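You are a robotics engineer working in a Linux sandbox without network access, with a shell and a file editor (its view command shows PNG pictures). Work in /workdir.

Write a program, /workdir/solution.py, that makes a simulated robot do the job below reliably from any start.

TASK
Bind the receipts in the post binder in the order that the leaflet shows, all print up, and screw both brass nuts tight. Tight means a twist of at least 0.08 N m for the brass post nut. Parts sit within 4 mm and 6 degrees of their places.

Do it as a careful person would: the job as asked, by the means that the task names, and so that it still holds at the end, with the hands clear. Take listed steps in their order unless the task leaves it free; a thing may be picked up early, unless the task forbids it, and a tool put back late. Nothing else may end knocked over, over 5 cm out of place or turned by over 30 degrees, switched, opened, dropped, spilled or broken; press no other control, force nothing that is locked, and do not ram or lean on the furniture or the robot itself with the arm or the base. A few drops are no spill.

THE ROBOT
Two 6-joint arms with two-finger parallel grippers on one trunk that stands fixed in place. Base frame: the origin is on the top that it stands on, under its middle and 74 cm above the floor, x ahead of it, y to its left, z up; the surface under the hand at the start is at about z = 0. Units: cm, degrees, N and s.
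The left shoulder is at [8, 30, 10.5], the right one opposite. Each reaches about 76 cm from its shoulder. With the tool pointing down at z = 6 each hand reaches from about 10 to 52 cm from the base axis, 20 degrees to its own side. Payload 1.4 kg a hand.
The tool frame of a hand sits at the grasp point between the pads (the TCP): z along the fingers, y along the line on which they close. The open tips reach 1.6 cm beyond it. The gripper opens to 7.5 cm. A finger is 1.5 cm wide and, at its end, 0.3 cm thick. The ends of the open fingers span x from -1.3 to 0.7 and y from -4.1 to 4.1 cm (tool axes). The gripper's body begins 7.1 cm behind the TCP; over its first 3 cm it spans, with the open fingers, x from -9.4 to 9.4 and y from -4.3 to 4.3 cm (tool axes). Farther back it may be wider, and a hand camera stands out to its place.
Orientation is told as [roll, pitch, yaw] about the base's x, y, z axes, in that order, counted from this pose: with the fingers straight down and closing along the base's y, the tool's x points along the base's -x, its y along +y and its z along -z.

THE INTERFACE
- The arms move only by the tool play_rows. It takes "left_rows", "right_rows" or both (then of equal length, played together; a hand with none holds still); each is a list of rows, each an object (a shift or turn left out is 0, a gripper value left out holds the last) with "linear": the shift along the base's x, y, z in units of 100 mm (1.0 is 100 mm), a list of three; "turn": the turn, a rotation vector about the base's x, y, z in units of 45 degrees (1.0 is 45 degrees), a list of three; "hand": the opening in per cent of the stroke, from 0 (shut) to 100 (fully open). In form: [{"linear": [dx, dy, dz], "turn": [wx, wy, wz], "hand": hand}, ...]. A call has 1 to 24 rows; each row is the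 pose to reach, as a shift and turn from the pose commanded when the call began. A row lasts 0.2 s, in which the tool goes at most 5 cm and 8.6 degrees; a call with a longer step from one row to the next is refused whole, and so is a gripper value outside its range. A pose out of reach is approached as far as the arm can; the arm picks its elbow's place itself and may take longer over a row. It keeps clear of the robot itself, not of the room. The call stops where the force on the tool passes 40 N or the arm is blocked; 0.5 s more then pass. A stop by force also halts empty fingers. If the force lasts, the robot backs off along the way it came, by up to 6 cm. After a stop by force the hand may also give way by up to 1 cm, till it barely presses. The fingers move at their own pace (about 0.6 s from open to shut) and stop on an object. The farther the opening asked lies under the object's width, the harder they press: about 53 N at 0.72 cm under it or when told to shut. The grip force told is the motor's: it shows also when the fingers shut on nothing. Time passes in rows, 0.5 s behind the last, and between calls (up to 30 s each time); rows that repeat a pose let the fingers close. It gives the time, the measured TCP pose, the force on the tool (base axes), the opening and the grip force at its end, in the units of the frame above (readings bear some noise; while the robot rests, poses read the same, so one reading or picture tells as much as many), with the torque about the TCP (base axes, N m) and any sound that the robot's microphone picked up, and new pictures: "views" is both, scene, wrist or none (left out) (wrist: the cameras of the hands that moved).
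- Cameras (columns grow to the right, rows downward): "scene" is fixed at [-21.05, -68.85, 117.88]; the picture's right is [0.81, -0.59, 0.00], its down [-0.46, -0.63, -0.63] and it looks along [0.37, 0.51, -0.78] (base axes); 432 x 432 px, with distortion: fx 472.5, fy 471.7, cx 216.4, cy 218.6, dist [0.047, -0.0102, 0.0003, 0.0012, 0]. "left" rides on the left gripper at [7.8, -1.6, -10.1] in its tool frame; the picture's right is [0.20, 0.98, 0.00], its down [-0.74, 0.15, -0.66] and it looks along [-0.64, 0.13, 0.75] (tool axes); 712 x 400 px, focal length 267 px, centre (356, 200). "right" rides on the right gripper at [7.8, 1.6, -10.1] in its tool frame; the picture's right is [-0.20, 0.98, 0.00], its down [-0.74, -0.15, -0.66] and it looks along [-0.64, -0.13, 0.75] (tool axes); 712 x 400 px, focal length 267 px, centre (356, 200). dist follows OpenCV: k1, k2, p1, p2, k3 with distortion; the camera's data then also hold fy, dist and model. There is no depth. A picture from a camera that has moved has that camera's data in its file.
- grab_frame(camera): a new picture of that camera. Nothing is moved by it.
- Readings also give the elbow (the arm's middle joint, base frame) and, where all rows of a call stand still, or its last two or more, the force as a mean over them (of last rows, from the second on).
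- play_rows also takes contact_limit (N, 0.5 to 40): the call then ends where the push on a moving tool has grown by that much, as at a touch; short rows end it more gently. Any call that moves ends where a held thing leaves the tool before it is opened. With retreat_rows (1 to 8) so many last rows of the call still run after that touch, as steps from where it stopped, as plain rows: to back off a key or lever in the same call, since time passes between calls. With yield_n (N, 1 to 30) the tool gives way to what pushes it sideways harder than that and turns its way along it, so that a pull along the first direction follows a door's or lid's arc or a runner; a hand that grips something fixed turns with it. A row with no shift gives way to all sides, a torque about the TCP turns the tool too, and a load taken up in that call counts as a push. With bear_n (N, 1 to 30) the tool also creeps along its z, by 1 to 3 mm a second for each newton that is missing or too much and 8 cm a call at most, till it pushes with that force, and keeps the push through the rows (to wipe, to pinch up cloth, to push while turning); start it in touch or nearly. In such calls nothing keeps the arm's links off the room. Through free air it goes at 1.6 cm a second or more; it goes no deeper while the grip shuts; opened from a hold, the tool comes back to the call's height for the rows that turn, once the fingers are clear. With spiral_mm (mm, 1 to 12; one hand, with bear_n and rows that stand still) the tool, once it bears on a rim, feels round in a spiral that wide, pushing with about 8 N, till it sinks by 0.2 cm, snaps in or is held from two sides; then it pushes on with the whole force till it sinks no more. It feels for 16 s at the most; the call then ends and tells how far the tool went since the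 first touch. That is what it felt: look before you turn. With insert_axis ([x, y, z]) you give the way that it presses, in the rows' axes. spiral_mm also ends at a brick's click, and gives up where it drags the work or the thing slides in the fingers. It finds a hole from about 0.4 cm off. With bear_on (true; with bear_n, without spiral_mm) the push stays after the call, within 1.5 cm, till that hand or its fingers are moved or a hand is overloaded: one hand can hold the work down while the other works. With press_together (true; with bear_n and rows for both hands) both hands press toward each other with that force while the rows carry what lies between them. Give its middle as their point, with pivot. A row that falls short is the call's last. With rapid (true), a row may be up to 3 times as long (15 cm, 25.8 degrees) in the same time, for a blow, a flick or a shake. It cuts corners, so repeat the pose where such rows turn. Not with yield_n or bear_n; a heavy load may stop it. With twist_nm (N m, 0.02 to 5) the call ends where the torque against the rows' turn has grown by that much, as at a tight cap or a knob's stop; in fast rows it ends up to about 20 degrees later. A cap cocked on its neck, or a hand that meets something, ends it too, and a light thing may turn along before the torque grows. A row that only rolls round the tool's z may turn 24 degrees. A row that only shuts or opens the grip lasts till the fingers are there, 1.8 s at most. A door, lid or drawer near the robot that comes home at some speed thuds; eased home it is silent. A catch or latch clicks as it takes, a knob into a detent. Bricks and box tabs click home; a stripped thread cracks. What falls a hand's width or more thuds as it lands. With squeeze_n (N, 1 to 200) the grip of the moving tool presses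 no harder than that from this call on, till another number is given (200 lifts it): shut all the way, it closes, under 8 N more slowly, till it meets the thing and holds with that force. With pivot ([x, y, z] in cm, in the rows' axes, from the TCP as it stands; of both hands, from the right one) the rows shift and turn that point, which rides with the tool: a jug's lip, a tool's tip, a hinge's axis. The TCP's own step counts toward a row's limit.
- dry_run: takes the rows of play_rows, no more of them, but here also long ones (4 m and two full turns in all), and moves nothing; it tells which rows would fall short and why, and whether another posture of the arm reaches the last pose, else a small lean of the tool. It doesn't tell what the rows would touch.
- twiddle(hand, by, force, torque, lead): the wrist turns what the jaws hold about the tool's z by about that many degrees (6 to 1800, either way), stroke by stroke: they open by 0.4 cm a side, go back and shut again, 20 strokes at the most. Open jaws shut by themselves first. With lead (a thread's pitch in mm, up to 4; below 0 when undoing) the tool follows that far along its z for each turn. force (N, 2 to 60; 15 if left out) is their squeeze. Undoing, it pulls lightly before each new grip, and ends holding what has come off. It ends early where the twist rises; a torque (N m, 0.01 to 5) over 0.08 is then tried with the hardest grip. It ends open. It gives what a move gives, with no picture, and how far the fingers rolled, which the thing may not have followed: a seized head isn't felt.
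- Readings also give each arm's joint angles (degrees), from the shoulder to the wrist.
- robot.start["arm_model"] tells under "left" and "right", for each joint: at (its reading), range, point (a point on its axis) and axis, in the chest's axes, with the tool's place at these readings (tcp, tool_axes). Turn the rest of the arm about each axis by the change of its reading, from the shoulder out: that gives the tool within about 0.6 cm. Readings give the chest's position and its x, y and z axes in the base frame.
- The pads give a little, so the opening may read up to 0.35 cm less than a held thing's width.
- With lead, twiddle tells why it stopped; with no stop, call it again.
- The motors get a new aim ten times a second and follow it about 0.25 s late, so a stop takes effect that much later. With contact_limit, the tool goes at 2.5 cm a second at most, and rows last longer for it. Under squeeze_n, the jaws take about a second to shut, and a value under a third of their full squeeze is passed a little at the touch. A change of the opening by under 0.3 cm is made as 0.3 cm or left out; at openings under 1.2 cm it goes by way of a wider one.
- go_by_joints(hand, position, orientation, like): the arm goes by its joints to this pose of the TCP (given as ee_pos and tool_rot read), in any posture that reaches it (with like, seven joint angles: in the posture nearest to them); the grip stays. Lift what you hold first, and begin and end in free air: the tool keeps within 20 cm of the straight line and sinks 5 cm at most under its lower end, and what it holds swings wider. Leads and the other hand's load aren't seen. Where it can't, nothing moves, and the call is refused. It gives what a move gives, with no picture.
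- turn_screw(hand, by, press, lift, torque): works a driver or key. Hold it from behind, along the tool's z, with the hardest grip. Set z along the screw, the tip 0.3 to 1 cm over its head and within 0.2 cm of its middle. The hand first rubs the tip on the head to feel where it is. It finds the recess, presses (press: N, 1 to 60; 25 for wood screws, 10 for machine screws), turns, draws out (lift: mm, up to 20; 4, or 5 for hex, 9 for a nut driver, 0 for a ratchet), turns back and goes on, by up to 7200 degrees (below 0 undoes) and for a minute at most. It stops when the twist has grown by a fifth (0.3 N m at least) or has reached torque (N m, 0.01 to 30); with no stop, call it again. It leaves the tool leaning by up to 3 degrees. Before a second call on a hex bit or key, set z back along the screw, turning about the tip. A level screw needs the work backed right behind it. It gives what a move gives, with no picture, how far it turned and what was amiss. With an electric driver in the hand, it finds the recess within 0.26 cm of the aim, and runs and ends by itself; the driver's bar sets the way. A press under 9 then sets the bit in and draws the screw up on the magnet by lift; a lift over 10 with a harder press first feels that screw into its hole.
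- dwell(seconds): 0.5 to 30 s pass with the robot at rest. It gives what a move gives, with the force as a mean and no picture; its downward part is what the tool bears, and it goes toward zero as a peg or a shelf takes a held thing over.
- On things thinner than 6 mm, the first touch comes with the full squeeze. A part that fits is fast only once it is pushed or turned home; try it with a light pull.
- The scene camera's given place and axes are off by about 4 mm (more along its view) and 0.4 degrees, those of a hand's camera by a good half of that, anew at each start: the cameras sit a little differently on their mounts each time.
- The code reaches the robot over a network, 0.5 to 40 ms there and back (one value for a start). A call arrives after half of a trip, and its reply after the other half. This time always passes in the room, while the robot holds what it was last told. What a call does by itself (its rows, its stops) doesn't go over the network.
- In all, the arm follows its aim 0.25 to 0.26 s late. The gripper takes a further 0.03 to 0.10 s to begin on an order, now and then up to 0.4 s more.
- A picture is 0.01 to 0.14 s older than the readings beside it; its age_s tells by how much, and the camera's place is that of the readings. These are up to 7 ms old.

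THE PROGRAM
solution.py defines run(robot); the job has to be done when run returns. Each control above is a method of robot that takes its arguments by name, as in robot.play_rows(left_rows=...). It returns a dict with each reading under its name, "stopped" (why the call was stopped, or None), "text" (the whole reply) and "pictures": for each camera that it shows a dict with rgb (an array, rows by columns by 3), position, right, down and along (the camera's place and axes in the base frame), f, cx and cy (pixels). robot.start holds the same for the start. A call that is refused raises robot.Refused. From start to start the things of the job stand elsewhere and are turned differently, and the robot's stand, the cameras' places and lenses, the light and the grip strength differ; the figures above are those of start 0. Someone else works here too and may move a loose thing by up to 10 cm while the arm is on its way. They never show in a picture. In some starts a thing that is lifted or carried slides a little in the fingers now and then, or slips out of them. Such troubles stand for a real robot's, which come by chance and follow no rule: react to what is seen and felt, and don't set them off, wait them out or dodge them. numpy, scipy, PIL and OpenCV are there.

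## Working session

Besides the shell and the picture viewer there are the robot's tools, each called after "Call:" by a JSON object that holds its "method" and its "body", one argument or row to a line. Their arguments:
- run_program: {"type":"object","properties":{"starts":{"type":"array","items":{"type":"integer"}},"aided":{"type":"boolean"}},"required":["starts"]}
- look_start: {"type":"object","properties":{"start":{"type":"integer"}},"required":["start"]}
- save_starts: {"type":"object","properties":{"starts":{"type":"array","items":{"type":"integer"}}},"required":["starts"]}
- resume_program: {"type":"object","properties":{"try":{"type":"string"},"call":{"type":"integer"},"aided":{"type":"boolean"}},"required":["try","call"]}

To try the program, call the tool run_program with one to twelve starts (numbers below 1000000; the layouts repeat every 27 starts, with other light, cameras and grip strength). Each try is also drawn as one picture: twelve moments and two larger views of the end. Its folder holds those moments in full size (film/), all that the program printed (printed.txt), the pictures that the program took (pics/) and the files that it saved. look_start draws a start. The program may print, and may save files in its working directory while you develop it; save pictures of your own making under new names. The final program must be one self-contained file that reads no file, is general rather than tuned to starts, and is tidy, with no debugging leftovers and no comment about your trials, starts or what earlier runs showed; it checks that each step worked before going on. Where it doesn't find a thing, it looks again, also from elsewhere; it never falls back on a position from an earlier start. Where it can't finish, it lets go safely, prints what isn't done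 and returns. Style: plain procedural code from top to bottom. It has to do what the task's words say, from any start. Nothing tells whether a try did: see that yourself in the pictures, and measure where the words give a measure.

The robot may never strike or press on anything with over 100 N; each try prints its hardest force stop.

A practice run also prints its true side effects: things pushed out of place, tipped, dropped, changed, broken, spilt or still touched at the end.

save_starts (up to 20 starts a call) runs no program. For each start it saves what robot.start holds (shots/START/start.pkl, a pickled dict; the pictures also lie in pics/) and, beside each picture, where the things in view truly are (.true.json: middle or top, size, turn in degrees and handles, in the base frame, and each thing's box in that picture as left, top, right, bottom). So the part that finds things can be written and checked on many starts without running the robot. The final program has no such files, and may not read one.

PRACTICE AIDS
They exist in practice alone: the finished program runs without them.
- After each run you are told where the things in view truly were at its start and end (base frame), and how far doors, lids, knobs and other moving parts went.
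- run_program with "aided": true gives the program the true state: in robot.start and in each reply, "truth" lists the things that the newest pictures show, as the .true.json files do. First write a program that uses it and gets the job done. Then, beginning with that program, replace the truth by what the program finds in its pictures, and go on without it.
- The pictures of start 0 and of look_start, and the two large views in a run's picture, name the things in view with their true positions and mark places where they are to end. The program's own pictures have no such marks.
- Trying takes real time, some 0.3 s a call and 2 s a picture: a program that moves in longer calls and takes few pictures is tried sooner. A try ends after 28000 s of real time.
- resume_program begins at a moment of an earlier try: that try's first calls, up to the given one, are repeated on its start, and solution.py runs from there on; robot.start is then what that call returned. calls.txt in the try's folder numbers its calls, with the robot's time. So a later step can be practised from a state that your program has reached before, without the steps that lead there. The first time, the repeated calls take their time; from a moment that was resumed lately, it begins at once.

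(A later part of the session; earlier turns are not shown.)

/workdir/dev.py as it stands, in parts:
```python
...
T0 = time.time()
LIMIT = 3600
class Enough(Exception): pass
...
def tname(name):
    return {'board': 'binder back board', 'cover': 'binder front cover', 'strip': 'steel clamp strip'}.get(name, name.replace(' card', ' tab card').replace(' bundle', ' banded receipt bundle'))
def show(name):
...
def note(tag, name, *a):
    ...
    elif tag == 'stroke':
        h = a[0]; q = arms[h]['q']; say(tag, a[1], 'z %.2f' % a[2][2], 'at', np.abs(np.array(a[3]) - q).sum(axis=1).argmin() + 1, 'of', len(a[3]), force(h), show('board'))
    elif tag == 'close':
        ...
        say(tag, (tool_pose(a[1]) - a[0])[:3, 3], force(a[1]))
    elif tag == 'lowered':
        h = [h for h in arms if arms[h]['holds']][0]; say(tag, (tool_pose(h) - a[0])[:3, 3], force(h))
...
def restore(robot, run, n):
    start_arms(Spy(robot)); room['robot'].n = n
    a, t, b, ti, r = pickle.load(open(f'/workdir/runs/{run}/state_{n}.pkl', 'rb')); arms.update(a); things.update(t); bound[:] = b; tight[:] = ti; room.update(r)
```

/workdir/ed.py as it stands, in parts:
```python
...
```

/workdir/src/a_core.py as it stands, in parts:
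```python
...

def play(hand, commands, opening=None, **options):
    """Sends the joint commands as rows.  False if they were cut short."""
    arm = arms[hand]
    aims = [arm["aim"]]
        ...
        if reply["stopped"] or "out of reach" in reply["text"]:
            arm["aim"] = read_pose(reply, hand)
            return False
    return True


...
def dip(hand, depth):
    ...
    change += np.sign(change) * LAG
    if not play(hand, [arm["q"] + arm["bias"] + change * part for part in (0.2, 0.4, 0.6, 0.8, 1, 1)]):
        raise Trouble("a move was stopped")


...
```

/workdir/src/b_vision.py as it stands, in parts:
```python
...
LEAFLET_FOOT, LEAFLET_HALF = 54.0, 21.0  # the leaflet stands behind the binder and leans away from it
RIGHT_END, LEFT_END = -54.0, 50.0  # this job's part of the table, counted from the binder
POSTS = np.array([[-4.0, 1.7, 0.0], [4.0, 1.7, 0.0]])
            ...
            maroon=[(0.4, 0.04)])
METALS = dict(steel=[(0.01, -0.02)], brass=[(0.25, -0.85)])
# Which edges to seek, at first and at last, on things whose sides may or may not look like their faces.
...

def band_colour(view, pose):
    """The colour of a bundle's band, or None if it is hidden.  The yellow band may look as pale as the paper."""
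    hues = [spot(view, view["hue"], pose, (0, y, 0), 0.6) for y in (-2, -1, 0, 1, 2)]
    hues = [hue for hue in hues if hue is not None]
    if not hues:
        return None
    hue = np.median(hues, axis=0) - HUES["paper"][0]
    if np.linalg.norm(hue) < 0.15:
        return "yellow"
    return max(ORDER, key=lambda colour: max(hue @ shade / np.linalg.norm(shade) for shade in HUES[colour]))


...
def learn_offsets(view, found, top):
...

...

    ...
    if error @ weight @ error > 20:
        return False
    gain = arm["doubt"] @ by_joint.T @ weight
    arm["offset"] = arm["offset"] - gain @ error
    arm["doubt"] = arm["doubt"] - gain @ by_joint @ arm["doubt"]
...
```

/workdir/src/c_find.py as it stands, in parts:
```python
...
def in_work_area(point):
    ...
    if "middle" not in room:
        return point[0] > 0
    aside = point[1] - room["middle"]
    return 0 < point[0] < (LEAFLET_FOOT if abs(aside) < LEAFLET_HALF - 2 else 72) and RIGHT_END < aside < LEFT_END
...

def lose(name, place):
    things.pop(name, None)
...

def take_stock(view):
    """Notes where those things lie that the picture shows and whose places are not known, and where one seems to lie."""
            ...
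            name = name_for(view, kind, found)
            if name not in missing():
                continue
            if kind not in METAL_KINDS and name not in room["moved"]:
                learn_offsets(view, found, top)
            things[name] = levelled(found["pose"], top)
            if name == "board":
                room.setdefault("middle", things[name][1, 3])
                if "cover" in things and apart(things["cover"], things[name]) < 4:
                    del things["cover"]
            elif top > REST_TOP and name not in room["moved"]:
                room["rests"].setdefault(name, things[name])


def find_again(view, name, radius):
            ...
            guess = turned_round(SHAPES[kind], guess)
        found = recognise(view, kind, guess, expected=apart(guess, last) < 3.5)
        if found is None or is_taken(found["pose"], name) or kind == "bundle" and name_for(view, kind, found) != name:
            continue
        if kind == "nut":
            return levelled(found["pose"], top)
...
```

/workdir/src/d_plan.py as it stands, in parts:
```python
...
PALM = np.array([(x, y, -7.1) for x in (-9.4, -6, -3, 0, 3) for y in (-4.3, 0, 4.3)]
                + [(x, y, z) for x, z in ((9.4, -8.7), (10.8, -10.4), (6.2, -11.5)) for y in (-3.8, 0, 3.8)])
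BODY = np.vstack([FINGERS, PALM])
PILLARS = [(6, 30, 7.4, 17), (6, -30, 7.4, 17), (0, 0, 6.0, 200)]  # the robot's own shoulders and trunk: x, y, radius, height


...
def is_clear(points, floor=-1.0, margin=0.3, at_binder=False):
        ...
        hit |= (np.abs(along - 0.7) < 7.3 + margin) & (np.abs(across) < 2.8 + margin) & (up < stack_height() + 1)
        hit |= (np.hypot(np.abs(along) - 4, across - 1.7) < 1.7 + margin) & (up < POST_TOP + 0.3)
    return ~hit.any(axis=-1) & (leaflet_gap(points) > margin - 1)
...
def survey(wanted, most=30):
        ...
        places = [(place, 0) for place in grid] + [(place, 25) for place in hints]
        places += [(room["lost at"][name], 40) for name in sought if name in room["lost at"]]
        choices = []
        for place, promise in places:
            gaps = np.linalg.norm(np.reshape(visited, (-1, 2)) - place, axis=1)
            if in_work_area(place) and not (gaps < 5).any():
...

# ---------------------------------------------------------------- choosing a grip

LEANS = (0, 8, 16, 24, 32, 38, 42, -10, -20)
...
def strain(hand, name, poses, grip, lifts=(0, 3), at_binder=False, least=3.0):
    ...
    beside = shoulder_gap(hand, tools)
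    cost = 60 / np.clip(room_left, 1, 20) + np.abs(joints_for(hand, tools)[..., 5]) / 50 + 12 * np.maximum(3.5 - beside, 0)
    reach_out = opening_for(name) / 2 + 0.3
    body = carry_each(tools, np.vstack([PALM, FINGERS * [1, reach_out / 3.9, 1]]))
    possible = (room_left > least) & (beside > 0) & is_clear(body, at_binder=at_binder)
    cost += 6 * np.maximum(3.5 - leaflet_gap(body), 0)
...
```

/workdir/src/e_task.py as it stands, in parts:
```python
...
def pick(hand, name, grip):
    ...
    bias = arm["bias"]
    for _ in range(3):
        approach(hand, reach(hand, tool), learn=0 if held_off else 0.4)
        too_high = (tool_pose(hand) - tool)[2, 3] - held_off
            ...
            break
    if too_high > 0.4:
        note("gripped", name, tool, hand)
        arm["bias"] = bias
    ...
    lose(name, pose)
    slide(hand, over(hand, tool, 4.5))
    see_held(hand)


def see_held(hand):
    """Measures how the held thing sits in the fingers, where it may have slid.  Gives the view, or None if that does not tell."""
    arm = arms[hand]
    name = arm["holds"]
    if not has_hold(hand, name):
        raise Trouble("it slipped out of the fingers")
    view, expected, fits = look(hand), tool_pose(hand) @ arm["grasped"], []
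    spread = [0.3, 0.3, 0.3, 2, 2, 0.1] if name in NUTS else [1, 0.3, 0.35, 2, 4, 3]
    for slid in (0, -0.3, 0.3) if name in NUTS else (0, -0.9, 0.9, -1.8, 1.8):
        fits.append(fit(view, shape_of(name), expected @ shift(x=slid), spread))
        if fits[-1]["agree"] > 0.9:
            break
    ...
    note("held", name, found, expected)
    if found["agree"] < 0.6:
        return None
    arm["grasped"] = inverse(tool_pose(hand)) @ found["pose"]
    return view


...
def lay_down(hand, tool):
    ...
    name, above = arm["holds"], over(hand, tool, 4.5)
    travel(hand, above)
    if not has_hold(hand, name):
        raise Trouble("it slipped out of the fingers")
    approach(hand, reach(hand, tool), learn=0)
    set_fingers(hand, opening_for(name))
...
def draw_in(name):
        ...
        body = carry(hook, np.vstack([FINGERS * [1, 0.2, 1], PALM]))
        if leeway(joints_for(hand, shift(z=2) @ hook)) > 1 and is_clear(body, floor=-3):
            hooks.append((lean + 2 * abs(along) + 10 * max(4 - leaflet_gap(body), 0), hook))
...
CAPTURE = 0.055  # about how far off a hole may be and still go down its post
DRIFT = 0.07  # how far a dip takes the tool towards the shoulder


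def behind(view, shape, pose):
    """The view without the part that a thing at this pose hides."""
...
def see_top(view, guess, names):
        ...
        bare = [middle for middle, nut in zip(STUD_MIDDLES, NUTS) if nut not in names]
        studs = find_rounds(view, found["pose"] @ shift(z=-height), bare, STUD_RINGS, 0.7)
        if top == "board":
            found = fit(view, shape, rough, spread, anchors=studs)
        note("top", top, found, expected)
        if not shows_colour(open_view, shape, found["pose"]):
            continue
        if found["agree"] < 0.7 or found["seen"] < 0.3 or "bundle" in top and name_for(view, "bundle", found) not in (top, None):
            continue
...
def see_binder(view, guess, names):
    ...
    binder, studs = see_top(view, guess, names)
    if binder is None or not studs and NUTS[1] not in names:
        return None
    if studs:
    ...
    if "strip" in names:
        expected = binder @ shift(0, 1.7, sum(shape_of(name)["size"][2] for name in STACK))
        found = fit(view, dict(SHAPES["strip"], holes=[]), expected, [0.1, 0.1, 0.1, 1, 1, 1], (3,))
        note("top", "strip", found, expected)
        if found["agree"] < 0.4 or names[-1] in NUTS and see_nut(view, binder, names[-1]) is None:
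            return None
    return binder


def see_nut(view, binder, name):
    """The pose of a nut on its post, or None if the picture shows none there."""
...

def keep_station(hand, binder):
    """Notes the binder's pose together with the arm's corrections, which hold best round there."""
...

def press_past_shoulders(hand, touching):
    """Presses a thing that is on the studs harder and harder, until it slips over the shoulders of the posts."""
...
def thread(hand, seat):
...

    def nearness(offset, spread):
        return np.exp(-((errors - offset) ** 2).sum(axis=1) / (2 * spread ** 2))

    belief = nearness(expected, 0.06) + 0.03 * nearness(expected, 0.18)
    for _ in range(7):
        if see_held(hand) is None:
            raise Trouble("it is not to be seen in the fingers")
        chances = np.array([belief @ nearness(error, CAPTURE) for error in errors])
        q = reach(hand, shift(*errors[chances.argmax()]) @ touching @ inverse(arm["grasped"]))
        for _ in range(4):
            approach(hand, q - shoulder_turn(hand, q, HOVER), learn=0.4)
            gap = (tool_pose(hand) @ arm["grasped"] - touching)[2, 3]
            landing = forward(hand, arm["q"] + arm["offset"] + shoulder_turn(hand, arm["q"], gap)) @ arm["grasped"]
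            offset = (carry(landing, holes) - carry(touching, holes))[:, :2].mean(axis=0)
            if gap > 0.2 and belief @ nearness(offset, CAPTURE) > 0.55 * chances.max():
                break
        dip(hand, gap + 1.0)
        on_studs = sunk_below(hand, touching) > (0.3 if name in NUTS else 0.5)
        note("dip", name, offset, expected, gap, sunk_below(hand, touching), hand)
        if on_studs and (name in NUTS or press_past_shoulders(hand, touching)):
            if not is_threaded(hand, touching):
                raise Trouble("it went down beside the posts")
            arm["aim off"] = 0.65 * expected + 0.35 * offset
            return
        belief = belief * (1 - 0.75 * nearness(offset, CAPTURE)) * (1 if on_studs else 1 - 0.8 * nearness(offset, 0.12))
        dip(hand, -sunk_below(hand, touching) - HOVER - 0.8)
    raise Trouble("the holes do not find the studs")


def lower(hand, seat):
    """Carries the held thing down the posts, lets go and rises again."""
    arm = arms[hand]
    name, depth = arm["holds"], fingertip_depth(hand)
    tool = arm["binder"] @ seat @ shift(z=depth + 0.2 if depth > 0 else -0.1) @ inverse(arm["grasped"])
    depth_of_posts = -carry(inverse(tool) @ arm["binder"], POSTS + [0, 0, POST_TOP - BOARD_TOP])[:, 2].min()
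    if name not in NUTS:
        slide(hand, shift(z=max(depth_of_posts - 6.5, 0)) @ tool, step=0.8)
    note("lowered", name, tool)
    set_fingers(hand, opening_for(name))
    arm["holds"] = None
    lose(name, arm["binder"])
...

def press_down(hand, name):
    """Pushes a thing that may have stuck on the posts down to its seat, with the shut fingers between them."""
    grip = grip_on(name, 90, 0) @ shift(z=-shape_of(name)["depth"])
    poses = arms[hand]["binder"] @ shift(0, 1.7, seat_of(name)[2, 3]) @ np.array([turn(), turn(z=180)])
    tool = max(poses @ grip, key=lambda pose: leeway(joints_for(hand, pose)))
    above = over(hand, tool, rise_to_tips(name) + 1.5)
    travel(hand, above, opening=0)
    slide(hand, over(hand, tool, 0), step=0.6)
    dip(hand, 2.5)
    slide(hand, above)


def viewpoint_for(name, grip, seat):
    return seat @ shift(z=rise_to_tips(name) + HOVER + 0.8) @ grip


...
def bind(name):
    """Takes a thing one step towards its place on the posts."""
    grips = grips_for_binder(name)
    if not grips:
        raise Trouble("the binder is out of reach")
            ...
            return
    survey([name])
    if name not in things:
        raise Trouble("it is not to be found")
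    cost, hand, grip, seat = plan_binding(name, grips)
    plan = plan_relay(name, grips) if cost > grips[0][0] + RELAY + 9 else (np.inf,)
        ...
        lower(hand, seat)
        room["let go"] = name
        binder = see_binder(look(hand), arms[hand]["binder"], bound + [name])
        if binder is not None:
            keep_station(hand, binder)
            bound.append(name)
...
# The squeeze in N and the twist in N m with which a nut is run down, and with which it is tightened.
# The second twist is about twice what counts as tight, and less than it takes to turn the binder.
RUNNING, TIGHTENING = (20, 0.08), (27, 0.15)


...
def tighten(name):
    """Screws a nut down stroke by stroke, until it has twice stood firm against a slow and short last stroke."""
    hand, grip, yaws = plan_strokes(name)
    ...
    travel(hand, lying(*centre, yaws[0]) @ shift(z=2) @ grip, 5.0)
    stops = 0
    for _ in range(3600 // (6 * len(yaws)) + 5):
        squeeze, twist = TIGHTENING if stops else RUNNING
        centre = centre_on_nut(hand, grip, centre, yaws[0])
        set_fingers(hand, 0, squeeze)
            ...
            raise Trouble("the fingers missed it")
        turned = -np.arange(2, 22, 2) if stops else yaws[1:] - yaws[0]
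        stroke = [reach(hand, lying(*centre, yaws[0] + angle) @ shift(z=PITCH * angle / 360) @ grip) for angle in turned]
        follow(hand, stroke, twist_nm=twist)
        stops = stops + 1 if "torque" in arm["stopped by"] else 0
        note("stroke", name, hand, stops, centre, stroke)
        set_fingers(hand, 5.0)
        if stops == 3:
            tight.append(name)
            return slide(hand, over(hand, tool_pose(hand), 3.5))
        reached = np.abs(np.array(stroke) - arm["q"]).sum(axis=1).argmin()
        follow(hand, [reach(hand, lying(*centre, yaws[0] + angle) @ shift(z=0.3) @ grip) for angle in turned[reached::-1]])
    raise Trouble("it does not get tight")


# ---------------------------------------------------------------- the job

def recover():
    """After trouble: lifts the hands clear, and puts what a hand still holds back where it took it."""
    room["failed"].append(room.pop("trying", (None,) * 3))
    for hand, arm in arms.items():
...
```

```bash
cd /workdir; grep -h "TROUBLE" runs/0{18,2[1-9],31}_start*/notes.txt | sed 's/^\[[0-9]* [0-9]*s\] TROUBLE //; s/^\(green\|orange\|blue\|red\|yellow\|first\|second\) //' | sort | uniq -c | sort -rn | head -30 | cut -c1-100; grep "slipped\|not where it was" runs/0{18,2[1-9],31}_start*/notes.txt | cut -c6-120 | head -30
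```

```text
     24 card the binder is out of reach
     24 bundle it is not where it was
     23 nut it is not to be found
     18 card it is not to be found
     17 card the binder is not to be seen
     15 bundle the binder is not to be seen
     12 card the fingers do not get down beside it
      8 bundle a move was stopped
      7 in recover a move was stopped
      7 card another grip is needed
      6 nut the binder is not to be seen
      5 strip it is not where it was
      5 cover the binder is not to be seen
      5 card the holes do not find the studs
      5 card the fingers missed it
      4 nut it is not to be seen on its post
      4 bundle it is not to be found
      4 bundle another grip is needed
      3 strip it is not to be found
      3 bundle the fingers do not get down beside it
      2 strip the binder is not to be seen
      2 strip a move was stopped
      2 nut the holes do not find the studs
      2 nut it does not get tight
      2 cover a move was stopped
      2 card a move was stopped
      2 bundle the fingers missed it
      1 strip the fingers missed it
      1 strip it went down beside the posts
      1 nut the fingers do not get down beside it
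018_start29/notes.txt:[471 922s] TROUBLE strip it is not where it was
018_start29/notes.txt:[483 938s] TROUBLE strip it is not where it was
018_start29/notes.txt:[495 953s] TROUBLE strip it is not where it was
018_start29/notes.txt:[507 968s] TROUBLE strip it is not where it was
018_start29/notes.txt:[519 984s] TROUBLE strip it is not where it was
029_start54/notes.txt:[183 364s] TROUBLE blue bundle it is not where it was
029_start54/notes.txt:[192 375s] TROUBLE blue bundle it is not where it was
029_start54/notes.txt:[201 388s] TROUBLE blue bundle it is not where it was
029_start54/notes.txt:[214 413s] TROUBLE blue bundle it is not where it was
029_start54/notes.txt:[222 422s] TROUBLE blue bundle it is not where it was
029_start54/notes.txt:[236 447s] TROUBLE blue bundle it is not where it was
029_start54/notes.txt:[244 456s] TROUBLE blue bundle it is not where it was
029_start54/notes.txt:[258 481s] TROUBLE blue bundle it is not where it was
029_start54/notes.txt:[266 490s] TROUBLE blue bundle it is not where it was
029_start54/notes.txt:[280 515s] TROUBLE blue bundle it is not where it was
029_start54/notes.txt:[288 524s] TROUBLE blue bundle it is not where it was
029_start54/notes.txt:[302 549s] TROUBLE blue bundle it is not where it was
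029_start61/notes.txt:[217 463s] TROUBLE blue card it is not where it was
031_start77/notes.txt:[175 363s] TROUBLE orange bundle it is not where it was
031_start77/notes.txt:[189 386s] TROUBLE orange bundle it is not where it was
031_start77/notes.txt:[203 411s] TROUBLE orange bundle it is not where it was
031_start77/notes.txt:[217 435s] TROUBLE orange bundle it is not where it was
031_start77/notes.txt:[231 458s] TROUBLE orange bundle it is not where it was
031_start77/notes.txt:[245 483s] TROUBLE orange bundle it is not where it was
031_start77/notes.txt:[259 507s] TROUBLE orange bundle it is not where it was
031_start77/notes.txt:[273 530s] TROUBLE orange bundle it is not where it was
031_start77/notes.txt:[287 554s] TROUBLE orange bundle it is not where it was
031_start77/notes.txt:[301 578s] TROUBLE orange bundle it is not where it was
031_start77/notes.txt:[315 604s] TROUBLE orange bundle it is not where it was
031_start77/notes.txt:[329 629s] TROUBLE orange bundle it is not where it was
```

```bash
cd /workdir; python3 - <<'E'
import glob,re,numpy as np
tot=0
for f in sorted(glob.glob('runs/0[123][189]_start*/notes.txt')):
    if f[5:8] not in('018','029','031'): continue
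    for l in open(f):
        m=re.match(r'\[(\d+) \d+s\] held (.*?) ag (\S+) seen \S+ d \[(.*?)\] \[(.*?)\] (.*)',l)
        if m:
            tot+=1;d=np.array(m.group(4).split(),float);r=np.array(m.group(5).split(),float)
            if abs(d).max()>0.6 or abs(r).max()>5 or float(m.group(3))<0.6: print(f[5:8],f[14:16],m.group(1),m.group(2),m.group(3),d,r,m.group(6)[:50])
print(tot)
E
```

```text
018 27 406 cover 0.90 [-0.02 -0.    0.08] [ 0.11 -7.63  0.13] T[32.5, 3.1] y-91.0 t9 z[8.2, 10.9] 
018 27 434 strip 0.79 [ 0.87  0.01 -0.35] [-1.08  2.97 -0.26] T[34.0, 3.3] y-90.0 t2 z[9.5, 10.1] 
018 44 282 red bundle 0.35 [0.06 0.28 0.44] [-1.29 -0.23  1.  ] T[18.1, 32.2] y-15.0 t1 z[4.4, 5.5] 
029 59 215 blue bundle 0.59 [0.01 0.05 0.46] [-0.24  3.93 -0.64] T[31.9, 28.2] y-90.0 t5 z[5.9, 7.6] 
029 59 1302 strip 0.88 [-0.02  0.01 -0.04] [ 0.88 -5.08 -0.25] T[33.2, 27.7] y-90.0 t12 z[6.6, 8.2] 
029 61 116 green bundle 0.93 [-0.03 -0.    0.08] [-0.11 -7.16 -0.02] T[32.4, 18.0] y-90.0 t6 z[5.5, 7.9] 
029 61 201 blue card 0.15 [ 0.1  -0.32  0.17] [-0.1  -1.36  1.73] T[18.8, 17.2] y-73.0 t0 z[0.9, 1.1] 
029 61 203 blue card 0.25 [ 1.93  0.02 -0.01] [ 0.06 -0.45 -1.05] T[18.8, 17.2] y-73.0 t0 z[0.9, 1.1] 
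029 61 295 blue card 0.94 [ 0.   -0.   -0.03] [-0.38 -8.91 -0.35] T[32.3, 17.4] y-90.0 t8 z[5.4, 7.6] 
029 61 341 blue bundle 0.87 [-0.09 -0.01  0.04] [ 0.46 -7.15 -0.25] T[32.5, 18.0] y-91.0 t3 z[9.4, 11.1] 
031 56 65 green card 0.88 [ 0.55  0.1  -0.03] [-1.76  5.89  0.28] T[20.5, 23.0] y29.0 t1 z[5.8, 6.3] 
031 57 143 orange card 0.85 [-0.09 -0.02 -0.01] [ 1.  -8.1 -0.2] T[32.4, 7.4] y-90.0 t4 z[4.4, 5.6] 
031 63 340 yellow card 0.97 [-0.01 -0.    0.03] [ 0.3  -7.91 -0.14] T[32.5, 7.3] y-91.0 t7 z[8.2, 10.3] 
031 71 277 red card 0.91 [ 0.03 -0.   -0.03] [ 1.93  6.31 -0.17] T[32.4, 37.3] y-90.0 t8 z[4.4, 6.4] 
031 78 169 orange bundle 0.99 [-0.08  0.66 -0.07] [-0.54  0.15 -0.01] T[37.4, -12.5] y51.0 t8 z[4.7, 6.6] 
031 81 162 orange bundle 0.61 [-0.11 -0.05  0.69] [ 1.52 -8.05 -0.24] T[22.5, -25.1] y23.0 t1 z[4.5, 5.6] 
031 81 325 red bundle 0.92 [-0.02 -0.01 -0.03] [ 0.54 -9.64 -0.12] T[32.4, 3.1] y-90.0 t6 z[4.1, 6.4] 
031 86 93 green bundle 0.88 [ 0.01  0.   -0.04] [-0.14  7.01  0.03] T[32.4, 28.0] y-90.0 t7 z[5.5, 8.0] 
031 86 349 strip 0.59 [ 0.02 -0.08  0.2 ] [ 0.93 -1.58 -0.49] T[40.5, 31.3] y-90.0 t1 z[5.5, 6.1] 
821
```

```bash
cd /workdir; ./nt 029_start61 185 262 70 175 | grep -v "^\[[0-9]*\] stud\|top " | head -28; ./nt 031_start56 60 75 10 175 | grep -v "^\[[0-9]*\] stud\|top "
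```

```text
[186] gripped [-0.45 0.1 1.14] F [-5.2, -0.5, 21.7] T [-0.24, -0.72, 0.1] w 1.84 g 56.7
[186] TROUBLE blue card the fingers missed it
[187] !! play_rows None ["left hand out of reach, approached as far as the arm can: row 1 (row 1: the arm can't take that pose from this posture; short by 0.0 cm and 3.0 degre
[189] == plan blue card left straight lean 8 along -0 [0. 0. 2.4] [0. 0. 0.] from [19.33 17.75 1.02] [ 0. 0. -81.33]
[195] close blue card [ 0.06 1.05 -0. ] [0. 0. 3.22] T[20.2, 17.5] y-77.0 t8 z[0.0, 1.7]
[199] !! play_rows stopped in row 1 (left hand): the force on the tool passed its limit at 42 N (the readings are from after the stop); the commanded pose is now the measured 
[199] gripped [-1.36 -0.08 0.05] F [-0.2, 1.0, 6.0] T [-0.2, 0.16, 0.01] w 5.98 g 0.1
[201] held blue card ag 0.15 seen 0.87 d [ 0.1 -0.32 0.17] [-0.1 -1.36 1.73] T[18.8, 17.2] y-73.0 t0 z[0.9, 1.1] 
[203] held blue card ag 0.25 seen 0.85 d [ 1.93 0.02 -0.01] [ 0.06 -0.45 -1.05] T[18.8, 17.2] y-73.0 t0 z[0.9, 1.1] 
[203] TROUBLE blue card it is not to be seen in the fingers
[209] == plan blue card left straight lean -10 along 0 [0. 0. 2.4] [-0. 0. -0.] from [20. 7.87 0.2 ] [ 0. 0. -60.]
[215] close blue card None T[18.7, 17.5] y-72.0 t10 z[0.0, 2.1]
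[217] TROUBLE blue card it is not where it was
[255] == plan blue card left straight lean -10 along 0 [0. 0. 2.4] [ 0. 0. -0.] from [18.86 17.98 1.5 ] [ 0. 0. -72.25]
[261] close blue card [ 0.01 -0.02 -0.32] [ 0. 0. -0.05] T[18.7, 17.5] y-72.0 t10 z[0.0, 2.1]
[61] close green card [-0.22 0.11 0.03] [ 0. 0. -0.11] T[20.1, 23.1] y29.0 t0 z[1.3, 1.5]
[63] gripped [-0.09 0.08 -0.06] F [2.1, 0.7, 4.8] T [-0.08, -0.05, -0.09] w 5.46 g 58.6
[65] held green card ag 0.88 seen 0.64 d [ 0.55 0.1 -0.03] [-1.76 5.89 0.28] T[20.5, 23.0] y29.0 t1 z[5.8, 6.3] 
[69] == plan green card left straight lean 8 along -0 [ 0. -0. 0.2] [0. 0. 0.] from [34. 29.06 0.2 ] [0. 0. 0.]
```

```bash
cd /workdir; cp -r src src_031; cat > e1.py <<'E'
from ed import *
edit('a_core.py',[
('''def play(hand, commands, opening=None, **options):
    """Sends the joint commands as rows.  False if they were cut short."""
''','''def play(hand, commands, opening=None, again=True, **options):
    """Sends the joint commands as rows; once more if a force from before stops the very first.  False if they were cut short."""
'''),
('''            arm["aim"] = read_pose(reply, hand)
            return False
''','''            arm["aim"] = read_pose(reply, hand)
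            at_once = begin == 1 and "in row 1 " in arm["stopped by"] and "force" in arm["stopped by"]
            return again and at_once and play(hand, commands, opening, False, **options)
'''),
('''    if not play(hand, [arm["q"] + arm["bias"] + change * part for part in (0.2, 0.4, 0.6, 0.8, 1, 1)]):
        raise Trouble("a move was stopped")
''','''    play(hand, [arm["q"] + arm["bias"] + change * part for part in (0.2, 0.4, 0.6, 0.8, 1, 1)])
'''),
])
edit('b_vision.py',[
('''METALS = dict(''','''BAND_HUES = dict(red=-3, orange=-44, yellow=-85, green=-136, blue=116)  # the bands' colours as angles in that plane
METALS = dict('''),
('''def band_colour(view, pose):
    """The colour of a bundle's band, or None if it is hidden.  The yellow band may look as pale as the paper."""
''','''def bears_label(view, pose):
    """Whether a maroon face has a pale field on either side of its middle line, as the cover has and the board has not."""
    rows = [[spot(view, likeness(view, "maroon"), pose, (x, y, 0), 0.4) for x in (-2, -0.7, 0.7, 2)] for y in (-1.1, 1.1)]
    return any(sum(share is not None and share < 0.3 for share in row) >= 2 for row in rows)


def band_colour(view, pose):
    """The colour of a bundle's band, or None if it is hidden.  The yellow band may look as pale as the paper."""
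'''),
('''    return max(ORDER, key=lambda colour: max(hue @ shade / np.linalg.norm(shade) for shade in HUES[colour]))
''','''    return min(ORDER, key=lambda colour: abs(wrap(np.degrees(np.arctan2(hue[1], hue[0])) - BAND_HUES[colour])))
'''),
])
edit('c_find.py',[
('''        return None
    return found if not painted or shows_colour(view, shape, found["pose"]) else None
''','''        return None
    if kind == "board" and bears_label(view, found["pose"]):
        return None
    return found if not painted or shows_colour(view, shape, found["pose"]) else None
'''),
('''        return point[0] > 0
''','''        return 0 < point[0] < LEAFLET_FOOT - 2
'''),
('''def lose(name, place):''','''def may_be(view, found, name):
    """Whether a bundle's band does not speak against this name.  In glare the orange band looks yellow."""
    colour = band_colour(view, found["pose"])
    return colour is None or name == colour + " bundle" or (colour, name) == ("yellow", "orange bundle")


def lose(name, place):'''),
('''            things[name] = levelled(found["pose"], top)
            if name == "board":
                room.setdefault("middle", things[name][1, 3])
                if "cover" in things and apart(things["cover"], things[name]) < 4:
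                    del things["cover"]
            elif top > REST_TOP and name not in room["moved"]:
                room["rests"].setdefault(name, things[name])
''','''            enter(name, levelled(found["pose"], top))
'''),
('''def take_stock(view):''','''def enter(name, pose):
    """Notes a thing's place, and forgets the sightings that this one shows to have been mistaken."""
    if name == "board":
        room["middle"] = pose[1, 3]
    for other, place in list(things.items()):
        if not in_work_area(place[:3, 3]) or shape_of(other)["colour"] == shape_of(name)["colour"] != "brass" and apart(place, pose) < 3.5:
            del things[other]
            room["rests"].pop(other, None)
    things[name] = pose
    if pose[2, 3] > REST_TOP and name not in room["moved"]:
        room["rests"].setdefault(name, pose)


def take_stock(view):'''),
('''            if name not in missing():
                continue
''','''            if name not in missing() or name == "yellow bundle" and is_taken(found["pose"]):
                continue
'''),
('''        found = recognise(view, kind, guess, expected=apart(guess, last) < 3.5)
        if found is None or is_taken(found["pose"], name) or kind == "bundle" and name_for(view, kind, found) != name:
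            continue
''','''        expected = apart(guess, last) < 3.5
        found = recognise(view, kind, guess, expected)
        if found is None or is_taken(found["pose"], name):
            continue
        if kind == "bundle" and not (may_be(view, found, name) if expected else name_for(view, kind, found) == name):
            continue
'''),
])
edit('d_plan.py',[
('''                + [(x, y, z) for x, z in ((9.4, -8.7), (10.8, -10.4), (6.2, -11.5)) for y in (-3.8, 0, 3.8)])''',
 '''                + [(x, y, z) for x, z in ((9.4, -8.7), (10.8, -10.4), (6.2, -11.5), (-9.4, -10.5)) for y in (-3.8, 0, 3.8)])'''),
('''        hit |= (np.hypot(np.abs(along) - 4, across - 1.7) < 1.7 + margin) & (up < POST_TOP + 0.3)''',
 '''        hit |= (np.hypot(np.abs(along) - 4, across - 1.7) < max(1.7 + margin, 3.0)) & (up < POST_TOP + 0.3)'''),
('''    cost = 60 / np.clip(room_left, 1, 20) + np.abs(joints_for(hand, tools)[..., 5]) / 50 + 12 * np.maximum(3.5 - beside, 0)
''','''    swing, roll = joints_for(hand, tools)[..., 0], joints_for(hand, tools)[..., 5]
    towards_trunk = np.maximum(swing - 70, 0) * (np.linalg.norm(tools[..., :2, 3] - shoulder_of(hand), axis=-1) > 25)
    cost = 60 / np.clip(room_left, 1, 20) + np.abs(roll) / 50 + 12 * np.maximum(3.5 - beside, 0) + towards_trunk
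'''),
('''    possible = (room_left > least) & (beside > 0) & is_clear''','''    possible = (room_left > least) & (beside > 0) & (towards_trunk < 9) & is_clear'''),
('''        places += [(room["lost at"][name], 40) for name in sought if name in room["lost at"]]
''','''        places += [(room["lost at"][name], 40) for name in sought if name in room["lost at"]]
        if "orange bundle" in sought and "yellow bundle" in things:
            places.append((things["yellow bundle"][:2, 3], 15))
'''),
('''# ---------------------------------------------------------------- choosing a grip
''','''def seek(name):
    survey([name])
    if name not in things:
        room["vain searches"].append(name)
        raise Trouble("the " + name + " is not to be found")


# ---------------------------------------------------------------- choosing a grip
'''),
])
edit('e_task.py',[
('''    if too_high > 0.4:
''','''    if too_high > (0.7 if name in NUTS else 0.4):
'''),
('''    slide(hand, over(hand, tool, 4.5))
    see_held(hand)


def see_held(hand):
    """Measures how the held thing sits in the fingers, where it may have slid.  Gives the view, or None if that does not tell."""
    arm = arms[hand]
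    name = arm["holds"]
    if not has_hold(hand, name):
        raise Trouble("it slipped out of the fingers")
    view, expected, fits = look(hand), tool_pose(hand) @ arm["grasped"], []
''','''    slide(hand, over(hand, tool, 4.5))
    see_held(hand, look(hand))


def check_hold(hand):
    if not has_hold(hand, arms[hand]["holds"]):
        raise Trouble("it slipped out of the fingers")


def see_held(hand, view):
    """Measures how the held thing sits in the fingers, where it may have slid.  False if the picture does not tell."""
    arm = arms[hand]
    check_hold(hand)
    name, expected, fits = arm["holds"], tool_pose(hand) @ arm["grasped"], []
'''),
('''    if found["agree"] < 0.6:
        return None
    arm["grasped"] = inverse(tool_pose(hand)) @ found["pose"]
    return view
''','''    if found["agree"] >= 0.6:
        arm["grasped"] = inverse(tool_pose(hand)) @ found["pose"]
    return found["agree"] >= 0.6
'''),
('''    travel(hand, above)
    if not has_hold(hand, name):
        raise Trouble("it slipped out of the fingers")
''','''    travel(hand, above)
    check_hold(hand)
'''),
('''        if leeway(joints_for(hand, shift(z=2) @ hook)) > 1 and is_clear(body, floor=-3):''',
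 '''        if leeway(joints_for(hand, shift(z=2) @ hook)) > 1 and is_clear(body, floor=-3) and carry(hook, WRIST_MOTOR)[0] < SILL:'''),
('''        studs = find_rounds(view, found["pose"] @ shift(z=-height), bare, STUD_RINGS, 0.7)
        if top == "board":
            found = fit(view, shape, rough, spread, anchors=studs)
''','''        studs = find_rounds(view, found["pose"] @ shift(z=-height), bare, STUD_RINGS, 0.7)
        for _ in range(2 if top == "board" else 0):
            found = fit(view, shape, rough, spread, anchors=studs)
            studs = find_rounds(view, found["pose"], bare, STUD_RINGS, 1.0)
'''),
('''or "bundle" in top and name_for(view, "bundle", found) not in (top, None):''','''or "bundle" in top and not may_be(view, found, top):'''),
('''    if binder is None or not studs and NUTS[1] not in names:
''','''    if binder is None or len(studs) < (0 if "strip" in names else 1 if names else 2):
'''),
('''        expected = binder @ shift(0, 1.7, sum(shape_of(name)["size"][2] for name in STACK))
        found = fit(view, dict(SHAPES["strip"], holes=[]), expected, [0.1, 0.1, 0.1, 1, 1, 1], (3,))
        note("top", "strip", found, expected)
        if found["agree"] < 0.4 or names[-1] in NUTS and see_nut(view, binder, names[-1]) is None:
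            return None
    return binder
''','''        newest = names[-1] in NUTS and names[-1] not in tight
        return binder if shows_strip(view, binder) and (not newest or shows_nut(view, binder, names[-1])) else None
    return binder
'''),
('''            return False
        pose = over(hand, binder @ tool, 0)
''','''            if not names:
                lose("board", things["board"])
            return False
        pose = over(hand, binder @ tool, 0)
'''),
])
between('e_task.py','def see_nut(','def keep_station','''def shows_strip(view, binder):
    """Whether the picture shows the strip on the posts: lying on the cover, or caught on the posts' shoulders."""
    seated = binder @ shift(0, 1.7, sum(shape_of(name)["size"][2] for name in STACK))
    fits = [fit(view, dict(SHAPES["strip"], holes=[]), seated @ shift(z=z), [0.1, 0.1, 0.1, 1, 2, 1], (3,)) for z in (0, 0.8)]
    note("top", "strip", max(fits, key=lambda one: one["agree"]), seated)
    return max(found["agree"] for found in fits) > 0.4


def shows_nut(view, binder, name):
    """Whether the picture shows a nut on its post, at any height."""
    post = binder @ shift(*POSTS[NUTS.index(name)])
    heights = np.linspace(stack_height() + 1.3, seat_of(name)[2, 3] + 0.4, 4)
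    fits = [fit(view, SHAPES["nut"], post @ shift(z=z), [0.15, 0.15, 0.3, 1, 1, 0.1], (4,)) for z in heights]
    note("top", name, max(fits, key=lambda one: one["agree"]), post)
    return max(found["agree"] for found in fits) > 0.55


''')
between('e_task.py','def press_past_shoulders','def lower(','''def nearness(offset, spread):
    return np.exp(-((ERRORS - offset) ** 2).sum(axis=1) / (2 * spread ** 2))


def dip_onto_studs(hand, touching, belief):
    """Aims the held thing where it is likeliest to go onto the studs, and dips it.  Gives how far off it was aimed.

    The belief tells for each of the ERRORS how likely it is that the thing has to be aimed that far off."""
    arm = arms[hand]
    holes = np.zeros((1, 3)) if arm["holds"] in NUTS else shape_of(arm["holds"])["holes"]
    chances = np.array([belief @ nearness(error, CAPTURE) for error in ERRORS])
    q = reach(hand, shift(*ERRORS[chances.argmax()]) @ touching @ inverse(arm["grasped"]))
    for _ in range(4):
        approach(hand, q - shoulder_turn(hand, q, HOVER), learn=0.4)
        gap = -sunk_below(hand, touching)
        landing = forward(hand, arm["q"] + arm["offset"] + shoulder_turn(hand, arm["q"], gap)) @ arm["grasped"]
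        offset = (carry(landing, holes) - carry(touching, holes))[:, :2].mean(axis=0)
        if gap > 0.2 and belief @ nearness(offset, CAPTURE) > 0.55 * chances.max():
            break
    check_hold(hand)
    dip(hand, gap + (1.2 if arm["holds"] in NUTS else 1.0))
    note("dip", arm["holds"], offset, arm["aim off"], gap, sunk_below(hand, touching), hand)
    return offset


def lift_off_studs(hand, touching):
    for _ in range(3):
        if sunk_below(hand, touching) > -0.9:
            dip(hand, -sunk_below(hand, touching) - 1.8)


def press_past_shoulders(hand, touching):
    """Presses a thing that is on the studs harder and harder, until it slips over the shoulders of the posts."""
    name, first = arms[hand]["holds"], sunk_below(hand, touching)
    for depth in (1.2, 2.3):
        dip(hand, depth)
        note("press", name, depth, sunk_below(hand, touching))
        if sunk_below(hand, touching) - first > min(0.8, rise_to_tips(name) - 1.0):
            return True
    return name == "strip"


def shows_studs(hand):
    """Whether the studs show above the held thing's holes."""
    arm, view = arms[hand], look(hand)
    see_held(hand, view)
    studs = carry(tool_pose(hand) @ arm["grasped"], shape_of(arm["holds"])["holes"])
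    studs[:, 2] = carry(arm["binder"], STUD_MIDDLES)[:, 2]
    return len(find_rounds(view, np.eye(4), studs, STUD_RINGS, 0.7, least=0.28)) > 0


def thread_sheet(hand, touching):
    """Gets the held thing's holes over the posts, trying about until it sinks."""
    arm = arms[hand]
    spread = 0.09 if arm["holds"] == "strip" else 0.06
    belief = nearness(arm["aim off"], spread) + 0.03 * nearness(arm["aim off"], 0.18)
    for number in range(10):
        if not see_held(hand, look(hand)) and (number == 0 or arm["holds"] != "strip"):
            raise Trouble("it is not to be seen in the fingers")
        offset = dip_onto_studs(hand, touching, belief)
        on_studs = sunk_below(hand, touching) > 0.55
        if on_studs and press_past_shoulders(hand, touching):
            if not shows_studs(hand):
                raise Trouble("it went down beside the posts")
            arm["aim off"] = 0.65 * arm["aim off"] + 0.35 * offset
            return
        belief = belief * (1 - 0.75 * nearness(offset, CAPTURE)) * (1 if on_studs else 1 - 0.8 * nearness(offset, 0.12))
        lift_off_studs(hand, touching)
    raise Trouble("the holes do not find the studs")


def thread_nut(hand, touching):
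    """Feels for the stud's tip with the rim of the held nut's hub, and then tries about until the nut sinks below that to the thread.

    The touch also tells how far the nut is from the camera, which the picture leaves in doubt."""
    arm = arms[hand]
    if not see_held(hand, look(hand)):
        raise Trouble("it is not to be seen in the fingers")
    belief, felt = nearness(arm["aim off"] + 0.3 * tool_pose(hand)[:2, 1], 0.09), False
    for _ in range(12):
        offset = dip_onto_studs(hand, touching, belief)
        below_tip = sunk_below(hand, touching) - GIVE
        if below_tip > 0.75:
            raise Trouble("it does not meet the stud")
        if felt and below_tip > 0.23:
            return
        if felt and below_tip > -0.2:
            belief = belief * (1 - 0.85 * nearness(offset, 0.09))
        else:
            sight = (arm["grasped"] - arm["mount"])[:3, 3]
            arm["grasped"] = shift(*sight * below_tip / (tool_pose(hand)[2, :3] @ sight)) @ arm["grasped"]
            belief, felt = nearness(arm["aim off"], 0.09) + 0.1 * nearness(arm["aim off"], 0.2), True
        lift_off_studs(hand, touching)
    raise Trouble("it does not find the stud")


def thread(hand, seat):
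    """Carries the held thing to the binder and gets it onto the studs."""
    arm = arms[hand]
    arm.update(arm["station"])
    touching = arm["binder"] @ seat @ shift(z=rise_to_tips(arm["holds"]))
    arm.setdefault("aim off", DRIFT * turn(z=bearing_of(hand, touching[:3, 3])[0])[:2, 0])
    travel(hand, over(hand, touching @ inverse(arm["grasped"]), HOVER + 1.7))
    (thread_nut if arm["holds"] in NUTS else thread_sheet)(hand, touching)


''')
between('e_task.py','def press_down','def viewpoint_for','''def press_down(hand, name):
    """Pushes a thing that may have stuck on the posts down to its seat, with the shut fingers between them; the strip at both ends."""
    grip = grip_on(name, 90, 0) @ shift(z=-shape_of(name)["depth"])
    for along in (-2.4, 2.4) if name == "strip" else (0,):
        poses = arms[hand]["binder"] @ shift(along, 1.7, seat_of(name)[2, 3]) @ np.array([turn(), turn(z=180)])
        tool = max(poses @ grip, key=lambda pose: leeway(joints_for(hand, pose)))
        above = over(hand, tool, rise_to_tips(name) + 1.5)
        travel(hand, above, opening=0)
        slide(hand, over(hand, tool, 0), step=0.6)
        dip(hand, 1.8)
        note("pressed down", name, hand, tool)
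        slide(hand, above)


''')
edit('e_task.py',[
('''DRIFT = 0.07  # how far a dip takes the tool towards the shoulder
''','''DRIFT = 0.07  # how far a dip takes the tool towards the shoulder
GIVE = 0.07  # how far the tool seems to sink in a dip that ends on a stud's tip
ERRORS = np.array(list(itertools.product(np.arange(-0.45, 0.46, 0.03), repeat=2)))
'''),
('''    grips = grips_for_binder(name)
    if not grips:''','''    seek("board")
    grips = grips_for_binder(name)
    if not grips:'''),
('''    survey([name])
    if name not in things:
        raise Trouble("it is not to be found")
''','''    seek(name)
'''),
('''        room["let go"] = name
''','''        room["let go"] = name
        if name == "strip":
            press_down(hand, name)
'''),
('''# The second twist is about twice what counts as tight, and less than it takes to turn the binder.
RUNNING, TIGHTENING = (20, 0.08), (27, 0.15)
''','''# The second twist is well above what counts as tight, and less than it takes to turn the binder.
RUNNING, TIGHTENING = (20, 0.08), (27, 0.12)
THREAD_TURNS = 4.5  # a nut that resists sooner than this is not at its seat
'''),
('''until it has twice stood firm against a slow and short last stroke."""''','''until it has several times stood firm against short and slow strokes."""'''),
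('''    stops = 0
    for _ in range(3600 // (6 * len(yaws)) + 5):
        squeeze, twist = TIGHTENING if stops else RUNNING
''','''    stops, resisted = 0, False
    for _ in range(3000 // (6 * len(yaws)) + 18):
        squeeze, twist = TIGHTENING if resisted else RUNNING
'''),
('''        turned = -np.arange(2, 22, 2) if stops else yaws[1:] - yaws[0]
''','''        turned = -np.arange(2.5, 31, 2.5) if resisted else yaws[1:] - yaws[0]
'''),
('''        stops = stops + 1 if "torque" in arm["stopped by"] else 0
        note("stroke", name, hand, stops, centre, stroke)
        set_fingers(hand, 5.0)
        if stops == 3:
            tight.append(name)
            return slide(hand, over(hand, tool_pose(hand), 3.5))
        reached = np.abs(np.array(stroke) - arm["q"]).sum(axis=1).argmin()
''','''        reached = np.abs(np.array(stroke) - arm["q"]).sum(axis=1).argmin()
        room["turns"][name] -= turned[reached] / 360
        stops = stops + 1 if "torque" in arm["stopped by"] else stops if resisted else 0
        resisted = "torque" in arm["stopped by"]
        note("stroke", name, hand, stops, centre, stroke)
        set_fingers(hand, 5.0)
        if stops >= (4 if room["turns"][name] > THREAD_TURNS else 8):
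            tight.append(name)
            return slide(hand, over(hand, tool_pose(hand), 3.5))
'''),
('''    room.update({"moved": set(), "rests": {}, "clutter": [], "lost at": {}, "hints": [], "failed": []})
''','''    room.update({"moved": set(), "rests": {}, "clutter": [], "lost at": {}, "hints": [], "failed": [], "vain searches": [],
                 "turns": dict.fromkeys(NUTS, 0.0)})
'''),
])
between('e_task.py','    for _ in range(3):\n        attempt(survey, ["board"])','    attempt(withdraw)','''    attempt(survey, ["board"])
    attempt(survey, missing(), 16)
    for name in STACK + NUTS:
        for _ in range(12):
            if name not in (tight if name in NUTS else bound) and max(map(room["vain searches"].count, ("board", name))) < 3:
                note("checkpoint", name)
                attempt(tighten if name in bound else bind, name)
        if name not in bound:
            break
''')
edit('b_vision.py',[('''RIGHT_END, LEFT_END''','''SILL = 67.5  # the wrist has to stay short of the window sill behind the leaflet
RIGHT_END, LEFT_END''')])
edit('d_plan.py',[('''BODY = np.vstack([FINGERS, PALM])
''','''BODY = np.vstack([FINGERS, PALM])
WRIST_MOTOR = np.array([-12.9, 0, -14.1])
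''')])
edit('/workdir/dev.py',[('LIMIT = 3600','LIMIT = 5400'),
('''    elif tag == 'lowered':''','''    elif tag == 'pressed down': say(tag, (tool_pose(a[0]) - a[1])[:3, 3], force(a[0]))
    elif tag == 'lowered':'''),
("say(tag, a[1], 'z %.2f' % a[2][2],","say(tag, a[1], 'turns %.2f' % room['turns'][name], 'z %.2f' % a[2][2],"),
("tight[:] = ti; room.update(r)","tight[:] = ti; room.update({'vain searches': [], 'turns': dict.fromkeys(NUTS, 0.0)}); room.update(r)")])
E
python3 e1.py && ./mk r1.py && echo ok; cat t46.py | head -30; cat t8.py; cat t57.py
```

```text
ok
from dv import *
for run in sys.argv[1:]:
    d=glob.glob(f'/workdir/runs/{run}*')[0];L=pickle.load(open(d+'/log.pkl','rb'))
    prev=None
    for e in L:
        if 'board' in e['things']:
            b=e['things']['board'];t=e['truth'].get('binder back board');c=e['truth'].get('binder front cover')
            print(run,'board found at call',prev,b[:3,3],round(S.yaw_of(b)),'truth',t and t['centre'],'cover',c and (c['centre'],c['yaw']));break
        prev=e['n']
from lay import *
def desc(g): 
    z=g[:3,2];return '%s%d%s'%('F' if g[0,0]>0 else 'n',round(np.degrees(np.arcsin(z[0]*-np.sign(g[0,0])))),'' if abs(g[0,3])<1.6 else '@%.0f'%g[0,3])
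ims=[]
for i in [int(x) for x in sys.argv[1:]] or range(27):
    yb=load_layout(i);out=[];t0=time.time();nrel=0
    for n in S.STACK+S.NUTS:
        if n not in S.things: continue
        G=S.grips_for_binder(n);s=''
        for _ in range(3):
            c,h,g,seat=S.plan_binding(n,G)
            p=S.plan_relay(n,G) if c>G[0][0]+S.RELAY+9 else (np.inf,)
            if c<=p[0] and c<np.inf: s+=h[0].upper()+desc(g)+('!' if c>60 else '');break
            if p[0]==np.inf: s+='NONE';break
            s+=p[1][0].upper()+desc(p[2])+('!' if p[0]>90 else '')+'>';S.things[n]=p[3];nrel+=1
        out.append(s);del S.things[n];S.bound.append(n)
    print(i,round(yb),' '.join(out),'| %d %.0fs'%(nrel,time.time()-t0))
from dv import *
# held nut crops with fit
ims=[]
for arg in sys.argv[1:]:
    run,ns=arg.split(':');ns=[int(x) for x in ns.split(',')]
    for v in views_of('031_start'+run,lambda e:e['n'] in ns):
        e=v['log'];h=v['hand'];exp=S.tool_pose(h)@e['grasped']
        fits=[S.fit(v,S.SHAPES['nut'],exp@S.shift(x=s),[0.3,0.3,0.3,2,2,.1]) for s in(0,-.3,.3)];f=max(fits,key=lambda f:f['agree'])
        print(run,e['n'],'%.2f'%f['agree'],(S.inverse(S.tool_pose(h))@f['pose'])[:3,3],S.turn_of(S.inverse(S.tool_pose(h))@f['pose']@S.DOWN)[:2],'w',e['width'])
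        im=crop(v,305,120,405,220,4);draw(im,v,S.SHAPES['nut'],f['pose'],sc=4,o=(305,120));cv2.putText(im,'%s %d'%(run,e['n']),(2,12),0,.5,(255,0,0));ims.append(im)
mont(ims,4,1,'v/a.png')
```

```bash
cd /workdir; cat > e2.py <<'E'
from ed import *
between('c_find.py','def enter(','def take_stock','''def enter(name, pose):
    """Notes a thing's place, and forgets the sightings that this one shows to have been mistaken."""
    if name == "board":
        room["middle"] = pose[1, 3]
        mistaken = [other for other, place in things.items() if not in_work_area(place[:3, 3]) or apart(place, pose) < 4]
    else:
        mistaken = [other for other, place in things.items() if kind_of(other) == kind_of(name) == "bundle" and apart(place, pose) < 3]
    for other in mistaken:
        del things[other]
        room["rests"].pop(other, None)
    things[name] = pose
    if pose[2, 3] > REST_TOP and name not in room["moved"]:
        room["rests"].setdefault(name, pose)


''')
E
python3 e2.py; cat > t65.py <<'E'
from dv import *
res={}
for run in ['031_start%d'%s for s in (57,60,63,71,78,81,86)]:
    cnt={}
    for v in views_of(run,lambda e:len(e['bound'])>=12 and e['tag'] in('see_held','centre_on_nut','close_in')):
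        e=v['log'];h=e['hand'];k=e['tag'];cnt[k]=cnt.get(k,0)+1
        if cnt[k]>4: continue
        if k=='see_held': g=S.tool_pose(h)@e['grasped'];sp=[.3,.3,.3,2,2,.1]
        elif k=='centre_on_nut':
            nm=e['bound'][-1];g=e['binder']@S.shift(*S.POSTS[S.NUTS.index(nm)])@S.shift(z=8.3);sp=[.4,.4,.3,1,1,.1]
        else:
            nm=[n for n in S.NUTS if n not in e['bound']][0]
            if nm not in e['things']: continue
            g=e['things'][nm];sp=[1,1,.2,1,1,.1]
        row=[]
        for side,size in ((.8,2.2),(.9,2.2),(1.0,2.2),(.9,2.15),(.9,2.25)):
            f=S.fit(v,dict(S.SHAPES['nut'],side=side,size=(size,size,1.3)),g,sp);row+=[f['agree'],(f['pose']-g)[2,3]]
        res.setdefault(k,[]).append(row)
for k,r in res.items():
    r=np.array(r);print(k,len(r),'mean',r[:,::2].mean(0),'p10',np.percentile(r[:,::2],10,axis=0),'dz',r[:,1::2].mean(0),'sd',r[:,1::2].std(0))
E
python3 t65.py; cat > t66.py <<'E'
from dv import *
# board from start pictures on all saved starts
bad=0;nb=0
for d in sorted(glob.glob('shots/*/start.pkl'),key=lambda s:int(s.split('/')[1])):
    st=pickle.load(open(d,'rb'));S.arms.clear();S.room.clear();S.things.clear();S.bound.clear()
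    S.prepare(types.SimpleNamespace(start=st))
    T=[t for f in glob.glob(d[:-9]+'pics/*.true.json') for t in (lambda j:j if isinstance(j,list) else j.get('things',[]))(json.load(open(f)))]
    out=[]
    for n,p in S.things.items():
        tn={'board':'binder back board','cover':'binder front cover','strip':'steel clamp strip'}.get(n,'nut' if 'nut' in n else n.replace(' card',' tab card').replace(' bundle',' banded receipt bundle'))
        ds=[np.linalg.norm(np.array(t.get('centre',t.get('middle'))[:2])-p[:2,3]) for t in T if tn in t['name']]
        if not ds or min(ds)>4.5: out.append((n,p[:2,3].round(),np.round(ds,1)))
    nb+='board' in S.things
    if out: print(d,out)
print(nb)
E
timeout 550 python3 t66.py 2>&1 | tail -20 | cut -c1-200
```

```text
close_in 19 mean [0.72 0.73 0.67 0.73 0.68] p10 [0.23 0.32 0.29 0.29 0.37] dz [-0.11 -0.17 -0.19 -0.07 -0.22] sd [0.14 0.17 0.17 0.17 0.16]
see_held 27 mean [0.88 0.91 0.89 0.92 0.89] p10 [0.69 0.75 0.8  0.75 0.73] dz [ 0.01 -0.08 -0.17  0.02 -0.15] sd [0.14 0.14 0.13 0.16 0.12]
centre_on_nut 24 mean [0.78 0.9  0.9  0.91 0.88] p10 [0.65 0.83 0.85 0.81 0.78] dz [-0.04 -0.14 -0.24  0.04 -0.32] sd [0.08 0.08 0.08 0.08 0.08]
shots/17/start.pkl [('board', array([33., 38.]), array([], dtype=float64))]
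shots/125/start.pkl [('board', array([33., 38.]), array([], dtype=float64))]
2
```

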